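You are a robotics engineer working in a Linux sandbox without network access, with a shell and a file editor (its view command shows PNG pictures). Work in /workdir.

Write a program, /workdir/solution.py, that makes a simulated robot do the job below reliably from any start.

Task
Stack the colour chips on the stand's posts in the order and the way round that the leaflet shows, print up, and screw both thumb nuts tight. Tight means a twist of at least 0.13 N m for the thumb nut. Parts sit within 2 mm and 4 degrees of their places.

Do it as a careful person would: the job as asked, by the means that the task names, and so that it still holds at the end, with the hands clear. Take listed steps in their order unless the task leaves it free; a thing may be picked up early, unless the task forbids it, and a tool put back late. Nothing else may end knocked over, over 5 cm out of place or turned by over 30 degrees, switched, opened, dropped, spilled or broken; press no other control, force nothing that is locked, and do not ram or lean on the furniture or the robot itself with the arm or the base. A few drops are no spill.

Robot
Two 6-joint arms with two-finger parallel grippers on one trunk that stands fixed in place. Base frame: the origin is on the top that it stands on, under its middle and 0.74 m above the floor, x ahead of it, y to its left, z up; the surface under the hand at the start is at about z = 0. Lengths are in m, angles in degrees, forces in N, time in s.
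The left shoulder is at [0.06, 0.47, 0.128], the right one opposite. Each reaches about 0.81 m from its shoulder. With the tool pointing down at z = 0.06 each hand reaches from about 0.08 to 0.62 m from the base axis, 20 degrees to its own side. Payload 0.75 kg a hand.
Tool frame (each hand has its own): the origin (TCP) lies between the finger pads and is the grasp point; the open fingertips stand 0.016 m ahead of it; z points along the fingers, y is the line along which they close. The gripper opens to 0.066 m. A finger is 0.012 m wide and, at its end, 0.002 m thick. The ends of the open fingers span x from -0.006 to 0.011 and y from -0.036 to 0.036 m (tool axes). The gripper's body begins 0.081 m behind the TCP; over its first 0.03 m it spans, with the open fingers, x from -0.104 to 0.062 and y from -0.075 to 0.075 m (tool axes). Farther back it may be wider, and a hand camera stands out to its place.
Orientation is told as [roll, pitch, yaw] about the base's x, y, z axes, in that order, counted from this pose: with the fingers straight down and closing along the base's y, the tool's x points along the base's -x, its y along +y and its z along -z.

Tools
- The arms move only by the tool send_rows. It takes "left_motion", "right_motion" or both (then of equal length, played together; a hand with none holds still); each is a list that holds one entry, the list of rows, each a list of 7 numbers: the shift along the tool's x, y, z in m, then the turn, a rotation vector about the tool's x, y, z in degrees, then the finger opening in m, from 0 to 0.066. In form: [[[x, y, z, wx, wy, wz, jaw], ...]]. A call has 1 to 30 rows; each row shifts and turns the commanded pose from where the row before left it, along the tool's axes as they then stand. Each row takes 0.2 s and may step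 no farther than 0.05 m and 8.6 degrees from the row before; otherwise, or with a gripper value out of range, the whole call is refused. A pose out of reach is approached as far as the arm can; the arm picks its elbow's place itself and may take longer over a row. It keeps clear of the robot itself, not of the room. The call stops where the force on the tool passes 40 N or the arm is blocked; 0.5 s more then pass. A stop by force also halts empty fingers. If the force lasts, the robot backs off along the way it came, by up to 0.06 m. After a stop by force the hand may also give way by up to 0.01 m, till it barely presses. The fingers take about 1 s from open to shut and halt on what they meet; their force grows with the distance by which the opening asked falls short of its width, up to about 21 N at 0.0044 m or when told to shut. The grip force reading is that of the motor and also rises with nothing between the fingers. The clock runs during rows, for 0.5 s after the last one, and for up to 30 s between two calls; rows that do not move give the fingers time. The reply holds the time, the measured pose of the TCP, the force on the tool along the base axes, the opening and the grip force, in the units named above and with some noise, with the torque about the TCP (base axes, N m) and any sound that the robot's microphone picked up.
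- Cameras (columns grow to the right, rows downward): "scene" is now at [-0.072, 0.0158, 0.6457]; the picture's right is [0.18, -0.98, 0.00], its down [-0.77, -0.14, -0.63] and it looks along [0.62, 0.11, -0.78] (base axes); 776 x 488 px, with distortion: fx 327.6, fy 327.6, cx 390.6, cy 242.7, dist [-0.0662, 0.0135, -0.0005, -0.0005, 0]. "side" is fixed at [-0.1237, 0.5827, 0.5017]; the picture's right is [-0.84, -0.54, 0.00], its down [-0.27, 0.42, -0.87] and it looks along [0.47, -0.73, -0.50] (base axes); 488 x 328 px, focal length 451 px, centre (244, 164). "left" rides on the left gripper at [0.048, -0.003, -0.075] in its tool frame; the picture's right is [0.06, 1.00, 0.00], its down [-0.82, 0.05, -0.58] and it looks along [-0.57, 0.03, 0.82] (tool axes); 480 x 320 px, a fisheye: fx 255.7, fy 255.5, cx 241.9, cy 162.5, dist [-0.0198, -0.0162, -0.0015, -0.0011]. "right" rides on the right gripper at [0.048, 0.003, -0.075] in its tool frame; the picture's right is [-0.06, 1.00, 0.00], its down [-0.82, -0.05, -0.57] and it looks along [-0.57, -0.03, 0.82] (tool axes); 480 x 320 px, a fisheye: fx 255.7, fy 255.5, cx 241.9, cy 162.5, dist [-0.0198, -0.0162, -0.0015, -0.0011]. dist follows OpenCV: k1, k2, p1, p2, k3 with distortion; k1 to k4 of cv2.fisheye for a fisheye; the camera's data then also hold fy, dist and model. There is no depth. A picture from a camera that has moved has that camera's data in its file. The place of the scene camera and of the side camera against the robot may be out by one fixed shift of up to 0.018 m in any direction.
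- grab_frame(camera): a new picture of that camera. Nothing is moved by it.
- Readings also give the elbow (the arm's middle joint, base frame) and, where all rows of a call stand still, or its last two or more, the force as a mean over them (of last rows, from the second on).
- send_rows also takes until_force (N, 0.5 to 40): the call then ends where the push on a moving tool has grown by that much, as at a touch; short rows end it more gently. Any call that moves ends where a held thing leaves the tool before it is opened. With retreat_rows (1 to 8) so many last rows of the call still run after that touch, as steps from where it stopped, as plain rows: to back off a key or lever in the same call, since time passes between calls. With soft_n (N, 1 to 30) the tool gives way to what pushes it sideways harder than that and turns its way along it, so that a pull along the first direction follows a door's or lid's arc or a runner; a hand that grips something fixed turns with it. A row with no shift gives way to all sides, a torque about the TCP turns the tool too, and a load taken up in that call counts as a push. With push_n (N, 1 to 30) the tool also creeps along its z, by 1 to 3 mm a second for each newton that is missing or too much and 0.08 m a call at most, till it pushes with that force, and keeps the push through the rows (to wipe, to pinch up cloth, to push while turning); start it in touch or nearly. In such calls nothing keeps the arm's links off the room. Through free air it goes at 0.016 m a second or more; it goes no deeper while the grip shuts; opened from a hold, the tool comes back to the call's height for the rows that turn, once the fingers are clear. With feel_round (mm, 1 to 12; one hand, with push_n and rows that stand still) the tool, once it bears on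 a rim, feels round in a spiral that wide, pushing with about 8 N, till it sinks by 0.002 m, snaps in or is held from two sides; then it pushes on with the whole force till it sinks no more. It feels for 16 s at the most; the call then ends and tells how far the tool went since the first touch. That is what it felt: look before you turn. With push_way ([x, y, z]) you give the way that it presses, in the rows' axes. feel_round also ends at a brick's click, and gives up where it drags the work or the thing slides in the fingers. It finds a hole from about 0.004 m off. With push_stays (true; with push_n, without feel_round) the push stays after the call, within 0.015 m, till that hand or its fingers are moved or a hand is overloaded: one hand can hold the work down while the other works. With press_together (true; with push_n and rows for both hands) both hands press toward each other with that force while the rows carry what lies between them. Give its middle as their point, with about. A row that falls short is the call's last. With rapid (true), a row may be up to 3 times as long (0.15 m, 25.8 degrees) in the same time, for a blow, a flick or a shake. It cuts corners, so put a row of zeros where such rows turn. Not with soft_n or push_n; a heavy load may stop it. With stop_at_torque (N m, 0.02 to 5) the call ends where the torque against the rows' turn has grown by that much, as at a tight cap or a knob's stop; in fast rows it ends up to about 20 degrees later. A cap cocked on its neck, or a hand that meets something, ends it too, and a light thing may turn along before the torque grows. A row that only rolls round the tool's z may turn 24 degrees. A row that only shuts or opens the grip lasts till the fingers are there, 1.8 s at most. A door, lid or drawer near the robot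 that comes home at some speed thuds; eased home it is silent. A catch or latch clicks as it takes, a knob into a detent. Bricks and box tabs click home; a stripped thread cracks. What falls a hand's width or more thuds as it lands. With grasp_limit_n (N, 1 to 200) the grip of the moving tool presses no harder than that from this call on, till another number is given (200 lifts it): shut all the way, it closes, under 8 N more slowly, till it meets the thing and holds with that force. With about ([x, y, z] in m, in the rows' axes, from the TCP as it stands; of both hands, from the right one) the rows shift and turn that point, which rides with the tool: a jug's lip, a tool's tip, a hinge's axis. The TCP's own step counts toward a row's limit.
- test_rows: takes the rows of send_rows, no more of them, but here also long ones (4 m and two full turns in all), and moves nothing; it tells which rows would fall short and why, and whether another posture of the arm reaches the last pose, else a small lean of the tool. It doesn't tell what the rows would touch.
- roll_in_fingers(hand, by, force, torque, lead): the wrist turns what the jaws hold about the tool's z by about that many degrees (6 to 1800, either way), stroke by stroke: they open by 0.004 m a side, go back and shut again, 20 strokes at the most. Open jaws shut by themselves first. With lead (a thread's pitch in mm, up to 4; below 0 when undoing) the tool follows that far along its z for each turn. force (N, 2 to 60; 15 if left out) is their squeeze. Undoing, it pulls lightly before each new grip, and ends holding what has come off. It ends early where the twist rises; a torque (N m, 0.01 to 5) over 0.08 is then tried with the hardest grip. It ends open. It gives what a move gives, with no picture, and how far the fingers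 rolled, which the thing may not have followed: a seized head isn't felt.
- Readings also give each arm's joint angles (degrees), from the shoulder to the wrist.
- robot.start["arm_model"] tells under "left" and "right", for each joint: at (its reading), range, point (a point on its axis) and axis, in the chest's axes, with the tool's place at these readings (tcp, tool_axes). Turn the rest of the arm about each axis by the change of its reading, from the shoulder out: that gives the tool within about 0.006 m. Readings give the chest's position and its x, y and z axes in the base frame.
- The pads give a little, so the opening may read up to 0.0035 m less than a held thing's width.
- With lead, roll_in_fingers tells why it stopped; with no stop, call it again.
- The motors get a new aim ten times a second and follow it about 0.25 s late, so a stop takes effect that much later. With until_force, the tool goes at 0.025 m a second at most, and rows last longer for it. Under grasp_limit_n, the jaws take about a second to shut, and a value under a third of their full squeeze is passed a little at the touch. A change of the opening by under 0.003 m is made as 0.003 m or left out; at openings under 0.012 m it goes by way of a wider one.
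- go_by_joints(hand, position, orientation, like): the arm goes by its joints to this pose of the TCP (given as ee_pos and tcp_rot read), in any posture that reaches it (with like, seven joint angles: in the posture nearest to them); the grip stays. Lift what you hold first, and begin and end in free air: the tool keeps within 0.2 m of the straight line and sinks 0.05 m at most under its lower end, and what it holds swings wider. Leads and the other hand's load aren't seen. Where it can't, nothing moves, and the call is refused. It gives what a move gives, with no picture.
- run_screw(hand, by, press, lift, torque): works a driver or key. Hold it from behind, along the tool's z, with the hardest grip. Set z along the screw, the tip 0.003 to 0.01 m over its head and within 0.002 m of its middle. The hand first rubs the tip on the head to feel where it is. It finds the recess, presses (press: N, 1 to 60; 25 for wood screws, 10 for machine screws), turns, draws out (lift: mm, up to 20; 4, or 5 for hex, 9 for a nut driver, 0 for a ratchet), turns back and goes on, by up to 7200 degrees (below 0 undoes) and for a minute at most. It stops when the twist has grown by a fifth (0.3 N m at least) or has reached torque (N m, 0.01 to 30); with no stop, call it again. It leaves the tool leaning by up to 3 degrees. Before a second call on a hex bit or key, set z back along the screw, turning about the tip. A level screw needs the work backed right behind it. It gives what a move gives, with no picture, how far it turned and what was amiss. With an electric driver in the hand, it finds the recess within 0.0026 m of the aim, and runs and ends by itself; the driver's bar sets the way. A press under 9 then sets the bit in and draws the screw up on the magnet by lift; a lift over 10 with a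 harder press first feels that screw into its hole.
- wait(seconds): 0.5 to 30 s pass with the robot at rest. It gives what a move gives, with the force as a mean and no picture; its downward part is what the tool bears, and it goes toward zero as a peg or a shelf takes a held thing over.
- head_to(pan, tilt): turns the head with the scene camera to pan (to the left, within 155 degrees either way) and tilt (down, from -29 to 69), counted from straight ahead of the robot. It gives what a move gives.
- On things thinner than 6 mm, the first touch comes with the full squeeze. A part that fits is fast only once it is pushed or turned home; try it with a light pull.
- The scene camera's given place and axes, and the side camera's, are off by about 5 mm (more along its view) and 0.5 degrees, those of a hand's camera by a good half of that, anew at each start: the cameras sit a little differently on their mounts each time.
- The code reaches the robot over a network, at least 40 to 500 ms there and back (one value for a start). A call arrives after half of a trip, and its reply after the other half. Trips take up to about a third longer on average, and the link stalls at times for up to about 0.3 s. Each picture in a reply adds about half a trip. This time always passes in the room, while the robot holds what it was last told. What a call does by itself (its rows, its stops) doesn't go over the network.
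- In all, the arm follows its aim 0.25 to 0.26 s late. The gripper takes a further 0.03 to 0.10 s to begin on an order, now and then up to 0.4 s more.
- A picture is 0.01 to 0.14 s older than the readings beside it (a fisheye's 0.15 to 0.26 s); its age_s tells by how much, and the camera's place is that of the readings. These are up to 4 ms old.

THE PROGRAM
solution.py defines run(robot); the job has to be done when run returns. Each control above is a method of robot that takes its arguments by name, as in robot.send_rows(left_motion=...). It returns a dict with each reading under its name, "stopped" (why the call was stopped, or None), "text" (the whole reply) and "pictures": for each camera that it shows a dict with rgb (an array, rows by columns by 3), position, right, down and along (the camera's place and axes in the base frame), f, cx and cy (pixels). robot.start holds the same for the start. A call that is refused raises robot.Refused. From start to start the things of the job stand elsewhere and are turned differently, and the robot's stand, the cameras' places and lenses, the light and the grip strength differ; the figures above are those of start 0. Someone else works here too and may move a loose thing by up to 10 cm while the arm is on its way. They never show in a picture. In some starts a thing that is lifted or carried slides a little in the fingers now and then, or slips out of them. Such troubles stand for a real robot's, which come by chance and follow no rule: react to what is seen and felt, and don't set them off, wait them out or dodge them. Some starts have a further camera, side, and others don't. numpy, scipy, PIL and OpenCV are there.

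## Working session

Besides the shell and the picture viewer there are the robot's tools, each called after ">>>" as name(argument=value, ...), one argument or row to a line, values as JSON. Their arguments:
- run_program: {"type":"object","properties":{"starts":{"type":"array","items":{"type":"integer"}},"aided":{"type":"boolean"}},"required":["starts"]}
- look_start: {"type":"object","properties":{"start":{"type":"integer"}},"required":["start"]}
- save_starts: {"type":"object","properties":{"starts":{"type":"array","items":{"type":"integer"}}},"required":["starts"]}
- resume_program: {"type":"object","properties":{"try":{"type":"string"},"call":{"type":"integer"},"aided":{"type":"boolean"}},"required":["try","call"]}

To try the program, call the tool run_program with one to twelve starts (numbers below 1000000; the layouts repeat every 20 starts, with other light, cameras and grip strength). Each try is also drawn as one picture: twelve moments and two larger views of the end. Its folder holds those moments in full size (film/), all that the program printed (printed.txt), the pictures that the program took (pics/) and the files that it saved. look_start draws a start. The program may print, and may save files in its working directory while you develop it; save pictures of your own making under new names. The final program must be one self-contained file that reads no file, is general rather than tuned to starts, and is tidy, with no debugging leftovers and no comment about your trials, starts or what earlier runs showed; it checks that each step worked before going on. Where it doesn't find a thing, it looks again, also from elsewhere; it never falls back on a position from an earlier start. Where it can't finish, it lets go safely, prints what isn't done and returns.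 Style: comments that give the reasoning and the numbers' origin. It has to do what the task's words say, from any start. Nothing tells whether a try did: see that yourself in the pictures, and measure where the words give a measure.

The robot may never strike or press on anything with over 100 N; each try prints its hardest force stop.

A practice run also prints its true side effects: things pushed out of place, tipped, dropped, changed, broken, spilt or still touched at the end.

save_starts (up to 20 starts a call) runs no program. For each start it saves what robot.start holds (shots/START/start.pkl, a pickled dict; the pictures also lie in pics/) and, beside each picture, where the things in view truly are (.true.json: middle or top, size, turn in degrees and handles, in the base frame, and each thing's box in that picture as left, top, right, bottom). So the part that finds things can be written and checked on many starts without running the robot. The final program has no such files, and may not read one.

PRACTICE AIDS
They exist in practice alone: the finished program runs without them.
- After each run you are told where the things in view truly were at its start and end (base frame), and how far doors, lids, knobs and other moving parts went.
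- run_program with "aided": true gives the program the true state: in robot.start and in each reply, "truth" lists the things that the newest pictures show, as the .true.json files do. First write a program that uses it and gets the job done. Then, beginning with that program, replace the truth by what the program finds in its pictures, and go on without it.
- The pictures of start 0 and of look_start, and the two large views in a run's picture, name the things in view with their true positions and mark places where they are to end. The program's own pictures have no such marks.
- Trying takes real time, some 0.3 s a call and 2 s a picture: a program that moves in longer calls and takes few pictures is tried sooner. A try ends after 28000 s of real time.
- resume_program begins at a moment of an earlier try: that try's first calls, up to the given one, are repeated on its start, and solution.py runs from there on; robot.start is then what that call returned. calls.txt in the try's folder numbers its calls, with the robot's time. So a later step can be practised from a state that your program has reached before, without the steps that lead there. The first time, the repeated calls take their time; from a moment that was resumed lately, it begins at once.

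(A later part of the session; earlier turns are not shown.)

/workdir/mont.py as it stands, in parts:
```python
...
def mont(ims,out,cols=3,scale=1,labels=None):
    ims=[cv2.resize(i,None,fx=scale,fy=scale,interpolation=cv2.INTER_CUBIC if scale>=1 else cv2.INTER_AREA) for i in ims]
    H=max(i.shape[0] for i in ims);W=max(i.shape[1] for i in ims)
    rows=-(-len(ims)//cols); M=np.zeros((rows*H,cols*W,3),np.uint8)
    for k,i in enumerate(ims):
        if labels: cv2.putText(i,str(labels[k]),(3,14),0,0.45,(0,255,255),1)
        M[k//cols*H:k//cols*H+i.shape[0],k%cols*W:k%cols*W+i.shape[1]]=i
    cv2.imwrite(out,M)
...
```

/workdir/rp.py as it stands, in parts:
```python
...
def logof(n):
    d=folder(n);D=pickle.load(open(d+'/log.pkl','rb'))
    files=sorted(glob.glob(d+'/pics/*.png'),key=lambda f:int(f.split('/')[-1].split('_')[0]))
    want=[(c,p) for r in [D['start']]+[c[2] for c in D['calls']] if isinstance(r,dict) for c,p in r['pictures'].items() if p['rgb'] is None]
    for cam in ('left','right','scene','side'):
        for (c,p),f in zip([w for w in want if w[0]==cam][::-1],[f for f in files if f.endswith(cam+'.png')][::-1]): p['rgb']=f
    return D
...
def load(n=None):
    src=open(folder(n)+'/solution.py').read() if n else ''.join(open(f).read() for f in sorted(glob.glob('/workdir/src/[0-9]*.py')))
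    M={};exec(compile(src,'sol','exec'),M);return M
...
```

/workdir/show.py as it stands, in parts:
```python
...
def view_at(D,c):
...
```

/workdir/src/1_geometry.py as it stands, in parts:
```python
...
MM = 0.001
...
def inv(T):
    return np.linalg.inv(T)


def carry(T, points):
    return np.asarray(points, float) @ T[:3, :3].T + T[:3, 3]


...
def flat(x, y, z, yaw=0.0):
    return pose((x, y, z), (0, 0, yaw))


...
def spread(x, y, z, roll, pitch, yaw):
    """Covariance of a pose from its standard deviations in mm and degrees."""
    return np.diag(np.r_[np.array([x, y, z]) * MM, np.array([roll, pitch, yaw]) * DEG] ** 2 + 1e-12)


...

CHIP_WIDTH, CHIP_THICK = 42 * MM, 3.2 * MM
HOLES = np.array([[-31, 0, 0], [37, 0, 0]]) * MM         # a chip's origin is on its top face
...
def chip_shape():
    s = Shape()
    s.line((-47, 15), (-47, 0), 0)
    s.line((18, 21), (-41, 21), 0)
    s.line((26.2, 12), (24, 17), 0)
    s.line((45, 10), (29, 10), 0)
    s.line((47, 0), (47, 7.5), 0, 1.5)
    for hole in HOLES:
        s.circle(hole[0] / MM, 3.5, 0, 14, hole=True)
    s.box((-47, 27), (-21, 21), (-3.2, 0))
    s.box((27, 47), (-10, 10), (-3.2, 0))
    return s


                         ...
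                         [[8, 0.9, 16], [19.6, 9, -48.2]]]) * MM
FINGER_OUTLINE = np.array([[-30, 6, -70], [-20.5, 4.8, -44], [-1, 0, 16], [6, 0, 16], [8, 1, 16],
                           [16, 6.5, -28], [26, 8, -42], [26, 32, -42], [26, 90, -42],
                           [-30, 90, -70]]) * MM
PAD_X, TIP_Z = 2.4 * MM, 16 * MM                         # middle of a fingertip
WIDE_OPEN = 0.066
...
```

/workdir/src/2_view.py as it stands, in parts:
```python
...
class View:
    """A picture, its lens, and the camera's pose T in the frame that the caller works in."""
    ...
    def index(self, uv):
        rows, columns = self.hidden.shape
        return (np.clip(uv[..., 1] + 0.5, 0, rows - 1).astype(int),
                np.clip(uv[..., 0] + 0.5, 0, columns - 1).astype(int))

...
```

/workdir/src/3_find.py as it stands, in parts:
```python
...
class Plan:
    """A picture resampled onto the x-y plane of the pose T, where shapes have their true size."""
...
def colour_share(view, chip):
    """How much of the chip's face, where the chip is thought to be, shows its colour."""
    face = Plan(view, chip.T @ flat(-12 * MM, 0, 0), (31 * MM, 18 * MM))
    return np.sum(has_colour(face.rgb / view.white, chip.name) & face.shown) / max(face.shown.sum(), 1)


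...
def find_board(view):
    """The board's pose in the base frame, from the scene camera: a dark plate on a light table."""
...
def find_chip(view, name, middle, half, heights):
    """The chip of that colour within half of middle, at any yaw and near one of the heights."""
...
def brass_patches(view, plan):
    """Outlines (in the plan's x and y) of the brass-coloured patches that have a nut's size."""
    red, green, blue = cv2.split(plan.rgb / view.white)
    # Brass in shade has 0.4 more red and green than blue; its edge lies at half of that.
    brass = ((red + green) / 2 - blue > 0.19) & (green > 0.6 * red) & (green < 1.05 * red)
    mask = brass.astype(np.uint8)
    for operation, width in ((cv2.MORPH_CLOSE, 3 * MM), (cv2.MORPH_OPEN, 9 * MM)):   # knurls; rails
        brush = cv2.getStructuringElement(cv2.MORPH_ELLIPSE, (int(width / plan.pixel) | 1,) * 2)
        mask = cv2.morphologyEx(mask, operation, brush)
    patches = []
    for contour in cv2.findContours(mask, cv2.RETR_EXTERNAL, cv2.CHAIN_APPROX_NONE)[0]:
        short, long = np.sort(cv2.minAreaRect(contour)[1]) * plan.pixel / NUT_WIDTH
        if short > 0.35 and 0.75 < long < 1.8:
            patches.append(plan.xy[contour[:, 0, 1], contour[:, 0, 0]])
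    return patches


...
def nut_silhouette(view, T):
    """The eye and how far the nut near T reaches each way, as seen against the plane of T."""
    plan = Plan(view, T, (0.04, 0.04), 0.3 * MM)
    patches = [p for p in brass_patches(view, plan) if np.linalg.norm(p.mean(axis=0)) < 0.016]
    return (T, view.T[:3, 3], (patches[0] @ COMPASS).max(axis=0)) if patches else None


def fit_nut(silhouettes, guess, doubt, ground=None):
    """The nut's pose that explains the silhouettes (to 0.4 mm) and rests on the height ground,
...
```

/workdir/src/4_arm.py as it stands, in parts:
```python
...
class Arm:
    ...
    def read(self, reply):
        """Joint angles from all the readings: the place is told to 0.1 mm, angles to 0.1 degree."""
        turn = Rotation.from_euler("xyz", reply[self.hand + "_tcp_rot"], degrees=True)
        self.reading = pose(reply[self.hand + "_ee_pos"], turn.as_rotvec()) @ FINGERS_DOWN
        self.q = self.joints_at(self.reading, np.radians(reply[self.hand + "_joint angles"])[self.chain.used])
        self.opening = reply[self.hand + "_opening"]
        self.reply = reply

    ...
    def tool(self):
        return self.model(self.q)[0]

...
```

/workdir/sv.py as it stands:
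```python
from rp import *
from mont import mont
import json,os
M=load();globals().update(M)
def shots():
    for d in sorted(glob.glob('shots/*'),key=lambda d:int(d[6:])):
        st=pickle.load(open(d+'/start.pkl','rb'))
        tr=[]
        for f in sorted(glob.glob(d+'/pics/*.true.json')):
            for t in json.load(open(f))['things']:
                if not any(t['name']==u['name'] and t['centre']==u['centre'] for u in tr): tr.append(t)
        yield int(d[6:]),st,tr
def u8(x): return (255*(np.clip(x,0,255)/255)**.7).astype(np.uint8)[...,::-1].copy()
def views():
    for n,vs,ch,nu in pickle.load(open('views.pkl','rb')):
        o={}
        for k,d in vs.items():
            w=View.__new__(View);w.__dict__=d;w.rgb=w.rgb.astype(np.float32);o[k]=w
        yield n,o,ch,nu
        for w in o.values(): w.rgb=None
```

View /workdir/v/s.png

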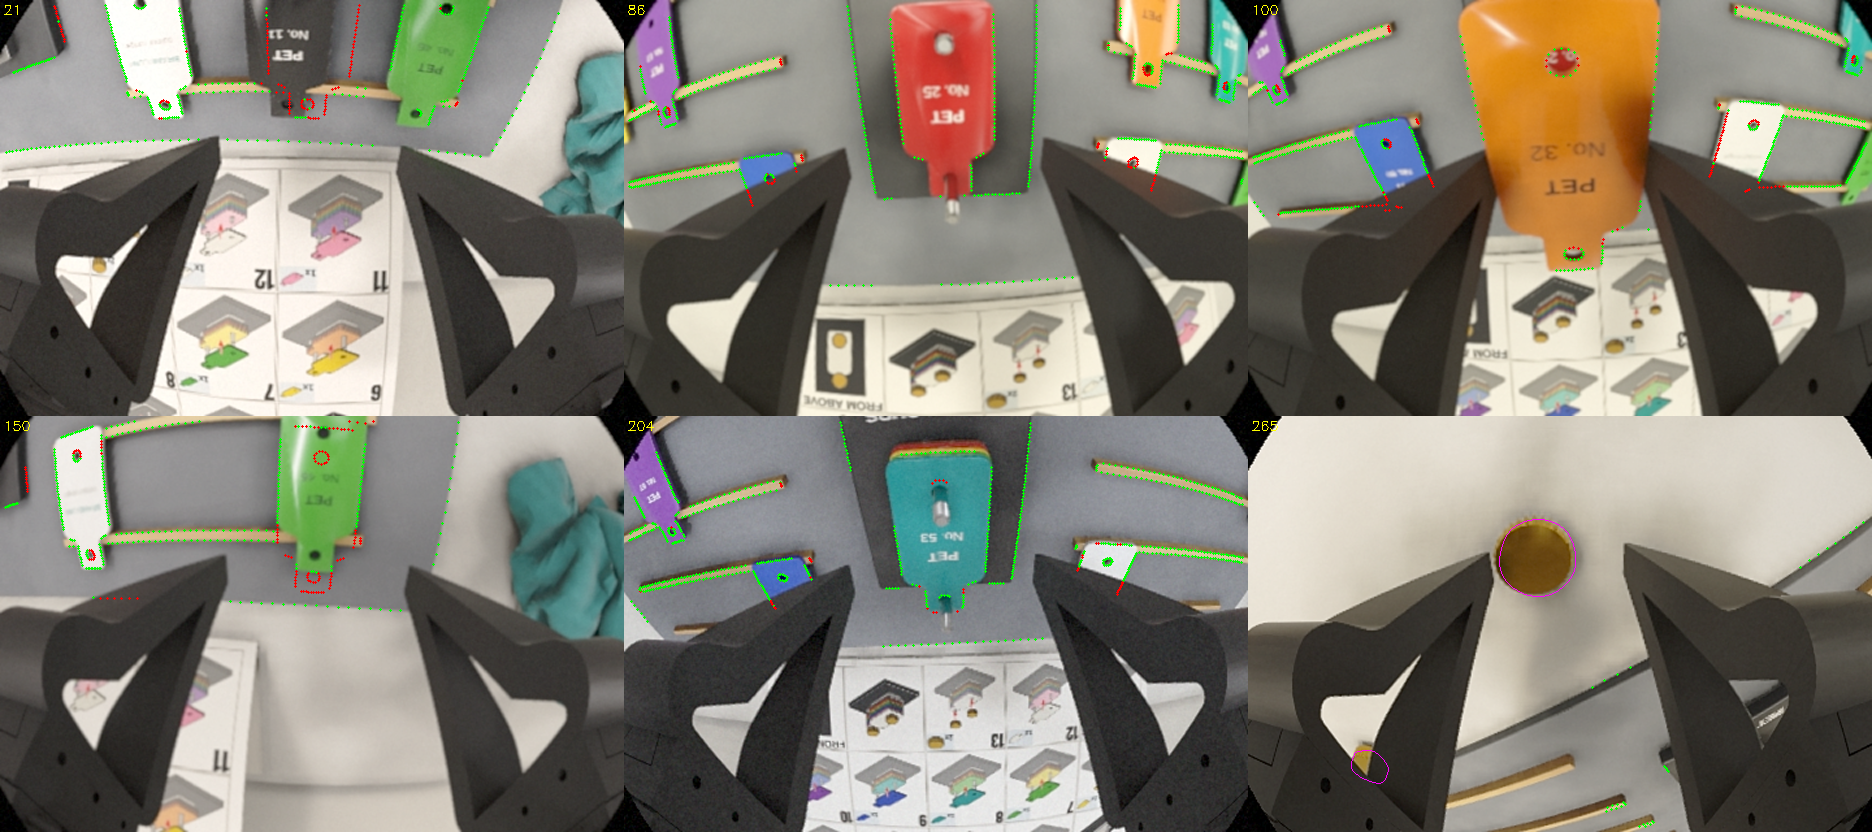

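```bash
cd /workdir && cat > t15.py <<'E'
from show import *
for run,name,upto in (('12:4','black',22),('12:2','green',151)):
    D=logof(run);last=None
    v,_,_=view_at(D,4);find_board(v);c=find_chip(v,name,(-.05,0),(.25,.45),[.0192]);print(run,'scene',c.T[:2,3]/MM,c.match)
    for k in sorted(D['extra']):
        if k>upto: break
        for n,T,m in D['extra'][k]['things']:
            if n==name and (last is None or np.abs(T-last)[:3,3].max()>.0004): print('  ',k,T[:2,3]/MM,round(m,2));last=T
for run,k,name in (('12:4',86,'red'),('12:2',204,'teal'),('12:7',131,'green')):
    D=logof(run);v,th,_=view_at(D,k);c=[t for t in th if t.name==name][0];s=[t for t in th if t.name=='stand'][0]
    print(run,name,c.match,colour_share(v,c),(carry(inv(s.T)@c.T,HOLES)/MM).ravel())
    face = Plan(v, c.T @ flat(-12 * MM, 0, 0), (31 * MM, 18 * MM));print(np.percentile(face.rgb[face.shown]/v.white,[10,50,90],axis=0).ravel())
E
python3 t15.py
```

```text
12:4 scene [ 61.64 186.03] 0.8235294117647058
   7 [ 62.3  186.03] 1.0
   9 [ 62.24 197.42] 0.51
12:2 scene [ 63.29 259.99] 0.9852941176470589
   7 [ 63.29 259.99] 0.0
   9 [ 76.69 259.82] 0.58
   17 [ 76.56 261.01] 0.41
   39 [ 76.58 260.58] 0.56
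12:4 red 1.0 0.7903225806451613 [-27.5   -0.36  41.13  40.49  -0.29  41.68]
[0.62 0.11 0.09 0.67 0.15 0.14 0.74 0.38 0.39]
12:2 teal 0.8762886597938144 0.8960573476702509 [-29.61  -0.    52.08  38.34  -0.5   54.5 ]
[0.12 0.53 0.55 0.14 0.57 0.59 0.36 0.63 0.65]
12:7 green 0.9692307692307692 0.9 [-27.27   0.31  51.54  40.7    0.99  49.66]
[0.18 0.42 0.12 0.24 0.48 0.16 0.29 0.53 0.22]
```

```bash
cd /workdir && python3 - <<'E'
s=open('src/1_geometry.py').read()
a=s.index("FINGER_OUTLINE =");b=s.index("PAD_X, TIP_Z")
s=s[:a]+'''FINGER_OUTLINE = np.array([[-30, 6, -70], [-20.5, 4.8, -44], [-1, 0, 16], [8, 1, 16], [19, 24, -36],
                           [25, 32, -42], [25, 90, -42], [-30, 90, -70]]) * MM
'''+s[b:]
s=s.replace("42 * MM, 3.2 * MM","42 * MM, 3.1 * MM").replace("(-3.2, 0)","(-3.1, 0)")
open('src/1_geometry.py','w').write(s)
E
cat > t16.py <<'E'
from show import *
ims=[]
for run,k in (('12:4',86),('12:7',265),('10:6',24)):
    v,_,_=view_at(logof(run),k);im=u8(v.rgb);cs=cv2.findContours(v.hidden,cv2.RETR_LIST,cv2.CHAIN_APPROX_NONE)[0];cv2.drawContours(im,cs,-1,(0,0,255),1);ims.append(im)
mont(ims,'v/a.png',3,1)
# nut crops
crops=[]
for run in ('11:6','11:4','11:18','12:15','12:2','12:7'):
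    D=logof(run);n=0
    for k in sorted(D['extra']):
        L=D['extra'][k];tool=L['T']@inv(L['mount'])
        nuts=[T for nm,T,m in L['things'] if nm=='nut' and T[2,3]<.03 and np.linalg.norm((T-tool)[:2,3])<.13]
        if L['held'] and L['held'][0]=='nut': nuts=[tool@L['held'][1]]
        if nuts:
            T=min(nuts,key=lambda T:np.linalg.norm((T-tool)[:2,3]))
            if any(c[0]==run and np.linalg.norm((c[4]-tool)[:3,3])<.012 for c in crops): continue
            v,_,_=view_at(D,k);crops.append((run,k,v,T,tool))
pickle.dump([(r,k,dict(v.__dict__,rgb=v.rgb.astype(np.uint8)),T) for r,k,v,T,_ in crops],open('nuts.pkl','wb'));print(len(crops))
E
python3 t16.py; cat > t17.py <<'E'
from show import *
ims=[];lab=[]
for r,k,d,T in pickle.load(open('nuts.pkl','rb')):
    v=View.__new__(View);v.__dict__=d;v.rgb=v.rgb.astype(np.float32)
    p=Plan(v,T,(.024,.024),.3*MM);im=u8(p.rgb);s=nut_silhouette(v,T);m=None
    for pt in brass_patches(v,Plan(v,T,(.04,.04),.3*MM)): cv2.polylines(im,[((pt+.024)/.0003).round().astype(np.int32)],True,(255,0,0),1)
    if s: m,T2=fit_nut([s],T,spread(3,3,0,0,0,0))
    ims.append(im);lab.append('%s %d %s'%(r,k,m and round(m,1)))
mont(ims,'v/s.png',12,1,lab)
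a=cv2.imread('v/a.png');b=cv2.imread('v/s.png')
if len(sys.argv)>1: cv2.imwrite('v/s.png',np.vstack([np.pad(a,((0,0),(0,b.shape[1]-a.shape[1]),(0,0))),b]))
E
python3 t17.py 1
```

```text
50
```

View /workdir/v/s.png

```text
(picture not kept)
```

```bash
cd /workdir && python3 - <<'E'
s=open('src/3_find.py').read()
a=s.index("    # Brass in shade has");b=s.index("    mask = brass.astype")
s=s[:a]+'''    # In light and in shade, brass has under three quarters as much blue as red and green.
    brass = (blue < 0.77 * (red + green) / 2 - 0.03) & (green > 0.48 * red) & (green < 1.15 * red)
'''+s[b:]
open('src/3_find.py','w').write(s)
E
sed -i "s/^    if s: m,T2=.*/&\n    if s and np.linalg.norm(v.T[:3,3]-T[:3,3])<.115: print(r,k,(gap(T,T2)[:2]\/MM).round(1),(gap(T,fit_nut([s],T,spread(3,3,5,0,0,0))[1])[:3]\/MM).round(1),end=' | ')/" t17.py; python3 t17.py
```

```text
11:6 37 [ 0.7 -0.5] [ 0.2 -0.4  1. ] | 11:6 40 [ 0.7 -0.3] [ 0.2 -0.2  0.8] | 11:6 52 [ 1.  -0.6] [ 0.  -0.4  1.8] | 11:6 159 [ 0.5 -0.3] [ 1.1 -0.4 -0.9] | 11:6 162 [ 0.6 -0.3] [ 1.5 -0.3 -1.4] | 11:6 168 [ 0.6 -0.3] [ 1.3 -0.3 -1.2] | 11:6 175 [ 1.2 -0.3] [ 1.7 -0.3 -0.9] | 11:4 32 [ 0.2 -0. ] [ 1.  -0.1 -1.8] | 11:4 35 [ 0.  -0.1] [ 0.5 -0.2 -0.7] | 11:4 38 [ 0.2 -0. ] [ 0.  -0.   0.3] | 11:4 47 [ 0.3 -0.1] [ 0.  -0.1  0.4] | 12:15 269 [ 0.6 -0.5] [ 0.4 -0.5  0.3] | 12:15 272 [ 0.5 -0.5] [ 0.7 -0.5 -0.2] | 12:15 278 [-0.2 -0.5] [-0.  -0.5 -0.2] | 12:2 312 [-0.  -0.4] [ 0.5 -0.5 -0.9] | 12:2 315 [-0.1 -0.4] [ 0.8 -0.4 -1.5] | 12:2 317 [-0.1 -0.4] [ 0.9 -0.4 -1.6] | 12:2 321 [ 0.  -0.4] [ 0.7 -0.5 -1.2] | 12:7 280 [ 0.3 -0.5] [-0.4 -0.   1.5] | 12:7 283 [ 0.4 -0.4] [-0.  -0.4  0.7] | 12:7 287 [ 0.4 -0.4] [ 0.1 -0.4  0.6] | 12:7 289 [-0.3 -0.5] [-0.6 -0.5  0.6] | 
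```

View /workdir/v/s.png

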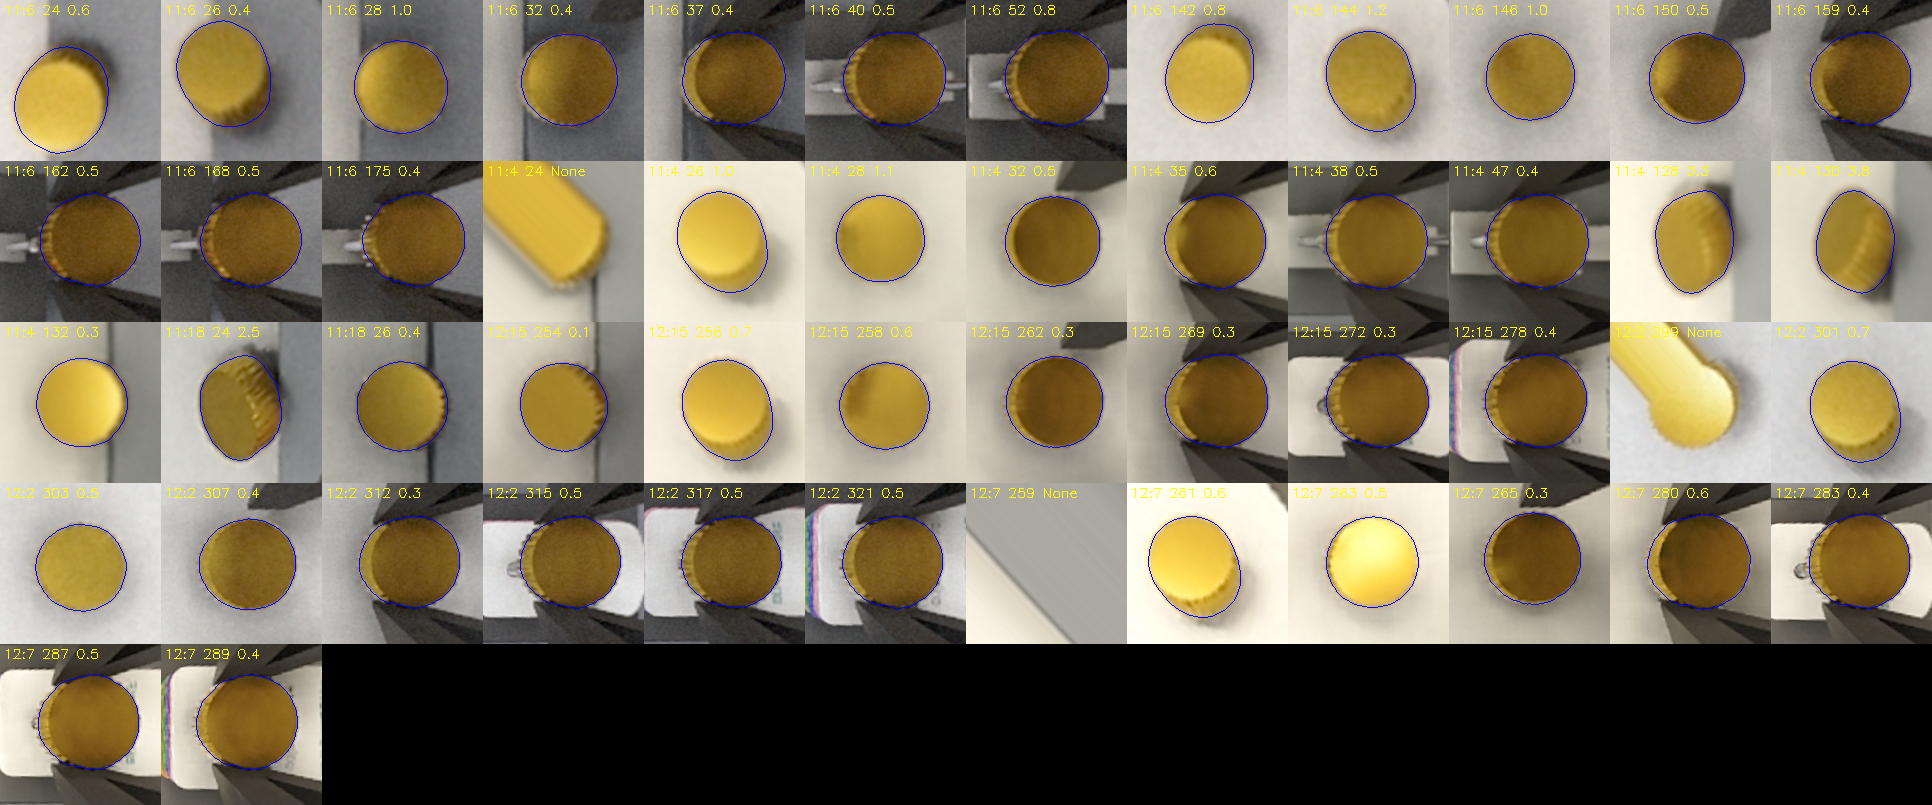

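```bash
cd /workdir && ls -la . src && wc -l src/*
```

```text
.:
total 137620
drwxr-xr-x 10 agent agent      4096 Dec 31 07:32 .
drwxr-xr-x 22 root  root       4096 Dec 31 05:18 ..
drwxr-xr-x  2 agent agent      4096 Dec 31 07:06 __pycache__
-rw-r--r--  1 agent agent     13081 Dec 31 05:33 ba.pkl
-rw-r--r--  1 agent agent      7559 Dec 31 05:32 ba.py
-rw-r--r--  1 agent agent      1809 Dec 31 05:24 base.py
-rwxr-xr-x  1 agent agent       250 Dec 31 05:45 build.sh
drwxr-xr-x  2 agent agent      4096 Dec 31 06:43 dev
-rw-r--r--  1 agent agent      3566 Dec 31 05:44 fing.py
-rw-r--r--  1 agent agent      1655 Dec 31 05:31 geo.py
-rw-r--r--  1 agent agent      1082 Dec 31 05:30 kin.py
-rw-r--r--  1 agent agent       982 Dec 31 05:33 kin2.py
-rwxr-xr-x  1 agent agent       350 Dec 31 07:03 lg.sh
-rw-r--r--  1 agent agent       739 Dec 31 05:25 mont.py
-rw-r--r--  1 agent agent  30758955 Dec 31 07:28 nuts.pkl
drwxr-xr-x  2 agent agent      4096 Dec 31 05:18 pics
-rw-r--r--  1 agent agent      2346 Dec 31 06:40 rp.py
drwxr-xr-x 28 agent agent      4096 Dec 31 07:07 runs
drwxr-xr-x 42 agent agent      4096 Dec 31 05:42 shots
-rw-r--r--  1 agent agent      1425 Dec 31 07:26 show.py
-rw-r--r--  1 agent agent     72263 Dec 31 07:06 solution.py
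drwxr-xr-x  2 agent agent      4096 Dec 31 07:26 src
drwxr-xr-x  3 agent agent      4096 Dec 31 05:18 start0
-rw-r--r--  1 agent agent       821 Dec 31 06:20 sv.py
-rw-r--r--  1 agent agent       909 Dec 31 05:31 t1.py
-rw-r--r--  1 agent agent      1236 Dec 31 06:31 t10.py
-rw-r--r--  1 agent agent      1105 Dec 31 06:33 t11.py
-rw-r--r--  1 agent agent       433 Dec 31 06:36 t12.py
-rw-r--r--  1 agent agent       887 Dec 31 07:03 t13.py
-rw-r--r--  1 agent agent      1075 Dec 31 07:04 t14.py
-rw-r--r--  1 agent agent       884 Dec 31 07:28 t15.py
-rw-r--r--  1 agent agent      1012 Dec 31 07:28 t16.py
-rw-r--r--  1 agent agent       832 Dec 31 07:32 t17.py
-rw-r--r--  1 agent agent      1129 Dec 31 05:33 t2.py
-rw-r--r--  1 agent agent       981 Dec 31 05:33 t3.py
-rw-r--r--  1 agent agent       630 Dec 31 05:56 t4.py
-rw-r--r--  1 agent agent      1156 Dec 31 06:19 t5.py
-rw-r--r--  1 agent agent       688 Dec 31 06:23 t6.py
-rw-r--r--  1 agent agent       931 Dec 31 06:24 t7.py
-rw-r--r--  1 agent agent       920 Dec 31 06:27 t8.py
-rw-r--r--  1 agent agent       621 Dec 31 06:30 t9.py
drwxr-xr-x  2 agent agent      4096 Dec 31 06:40 v
-rw-r--r--  1 agent agent 109894309 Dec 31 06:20 views.pkl

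src:
total 88
drwxr-xr-x  2 agent agent  4096 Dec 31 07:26 .
drwxr-xr-x 10 agent agent  4096 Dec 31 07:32 ..
-rw-r--r--  1 agent agent  7395 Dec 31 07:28 1_geometry.py
-rw-r--r--  1 agent agent  9817 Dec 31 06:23 2_view.py
-rw-r--r--  1 agent agent 12642 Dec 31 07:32 3_find.py
-rw-r--r--  1 agent agent 16385 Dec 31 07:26 4_arm.py
-rw-r--r--  1 agent agent 22058 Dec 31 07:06 5_job.py
  200 src/1_geometry.py
  197 src/2_view.py
  248 src/3_find.py
  327 src/4_arm.py
  475 src/5_job.py
 1447 total
```

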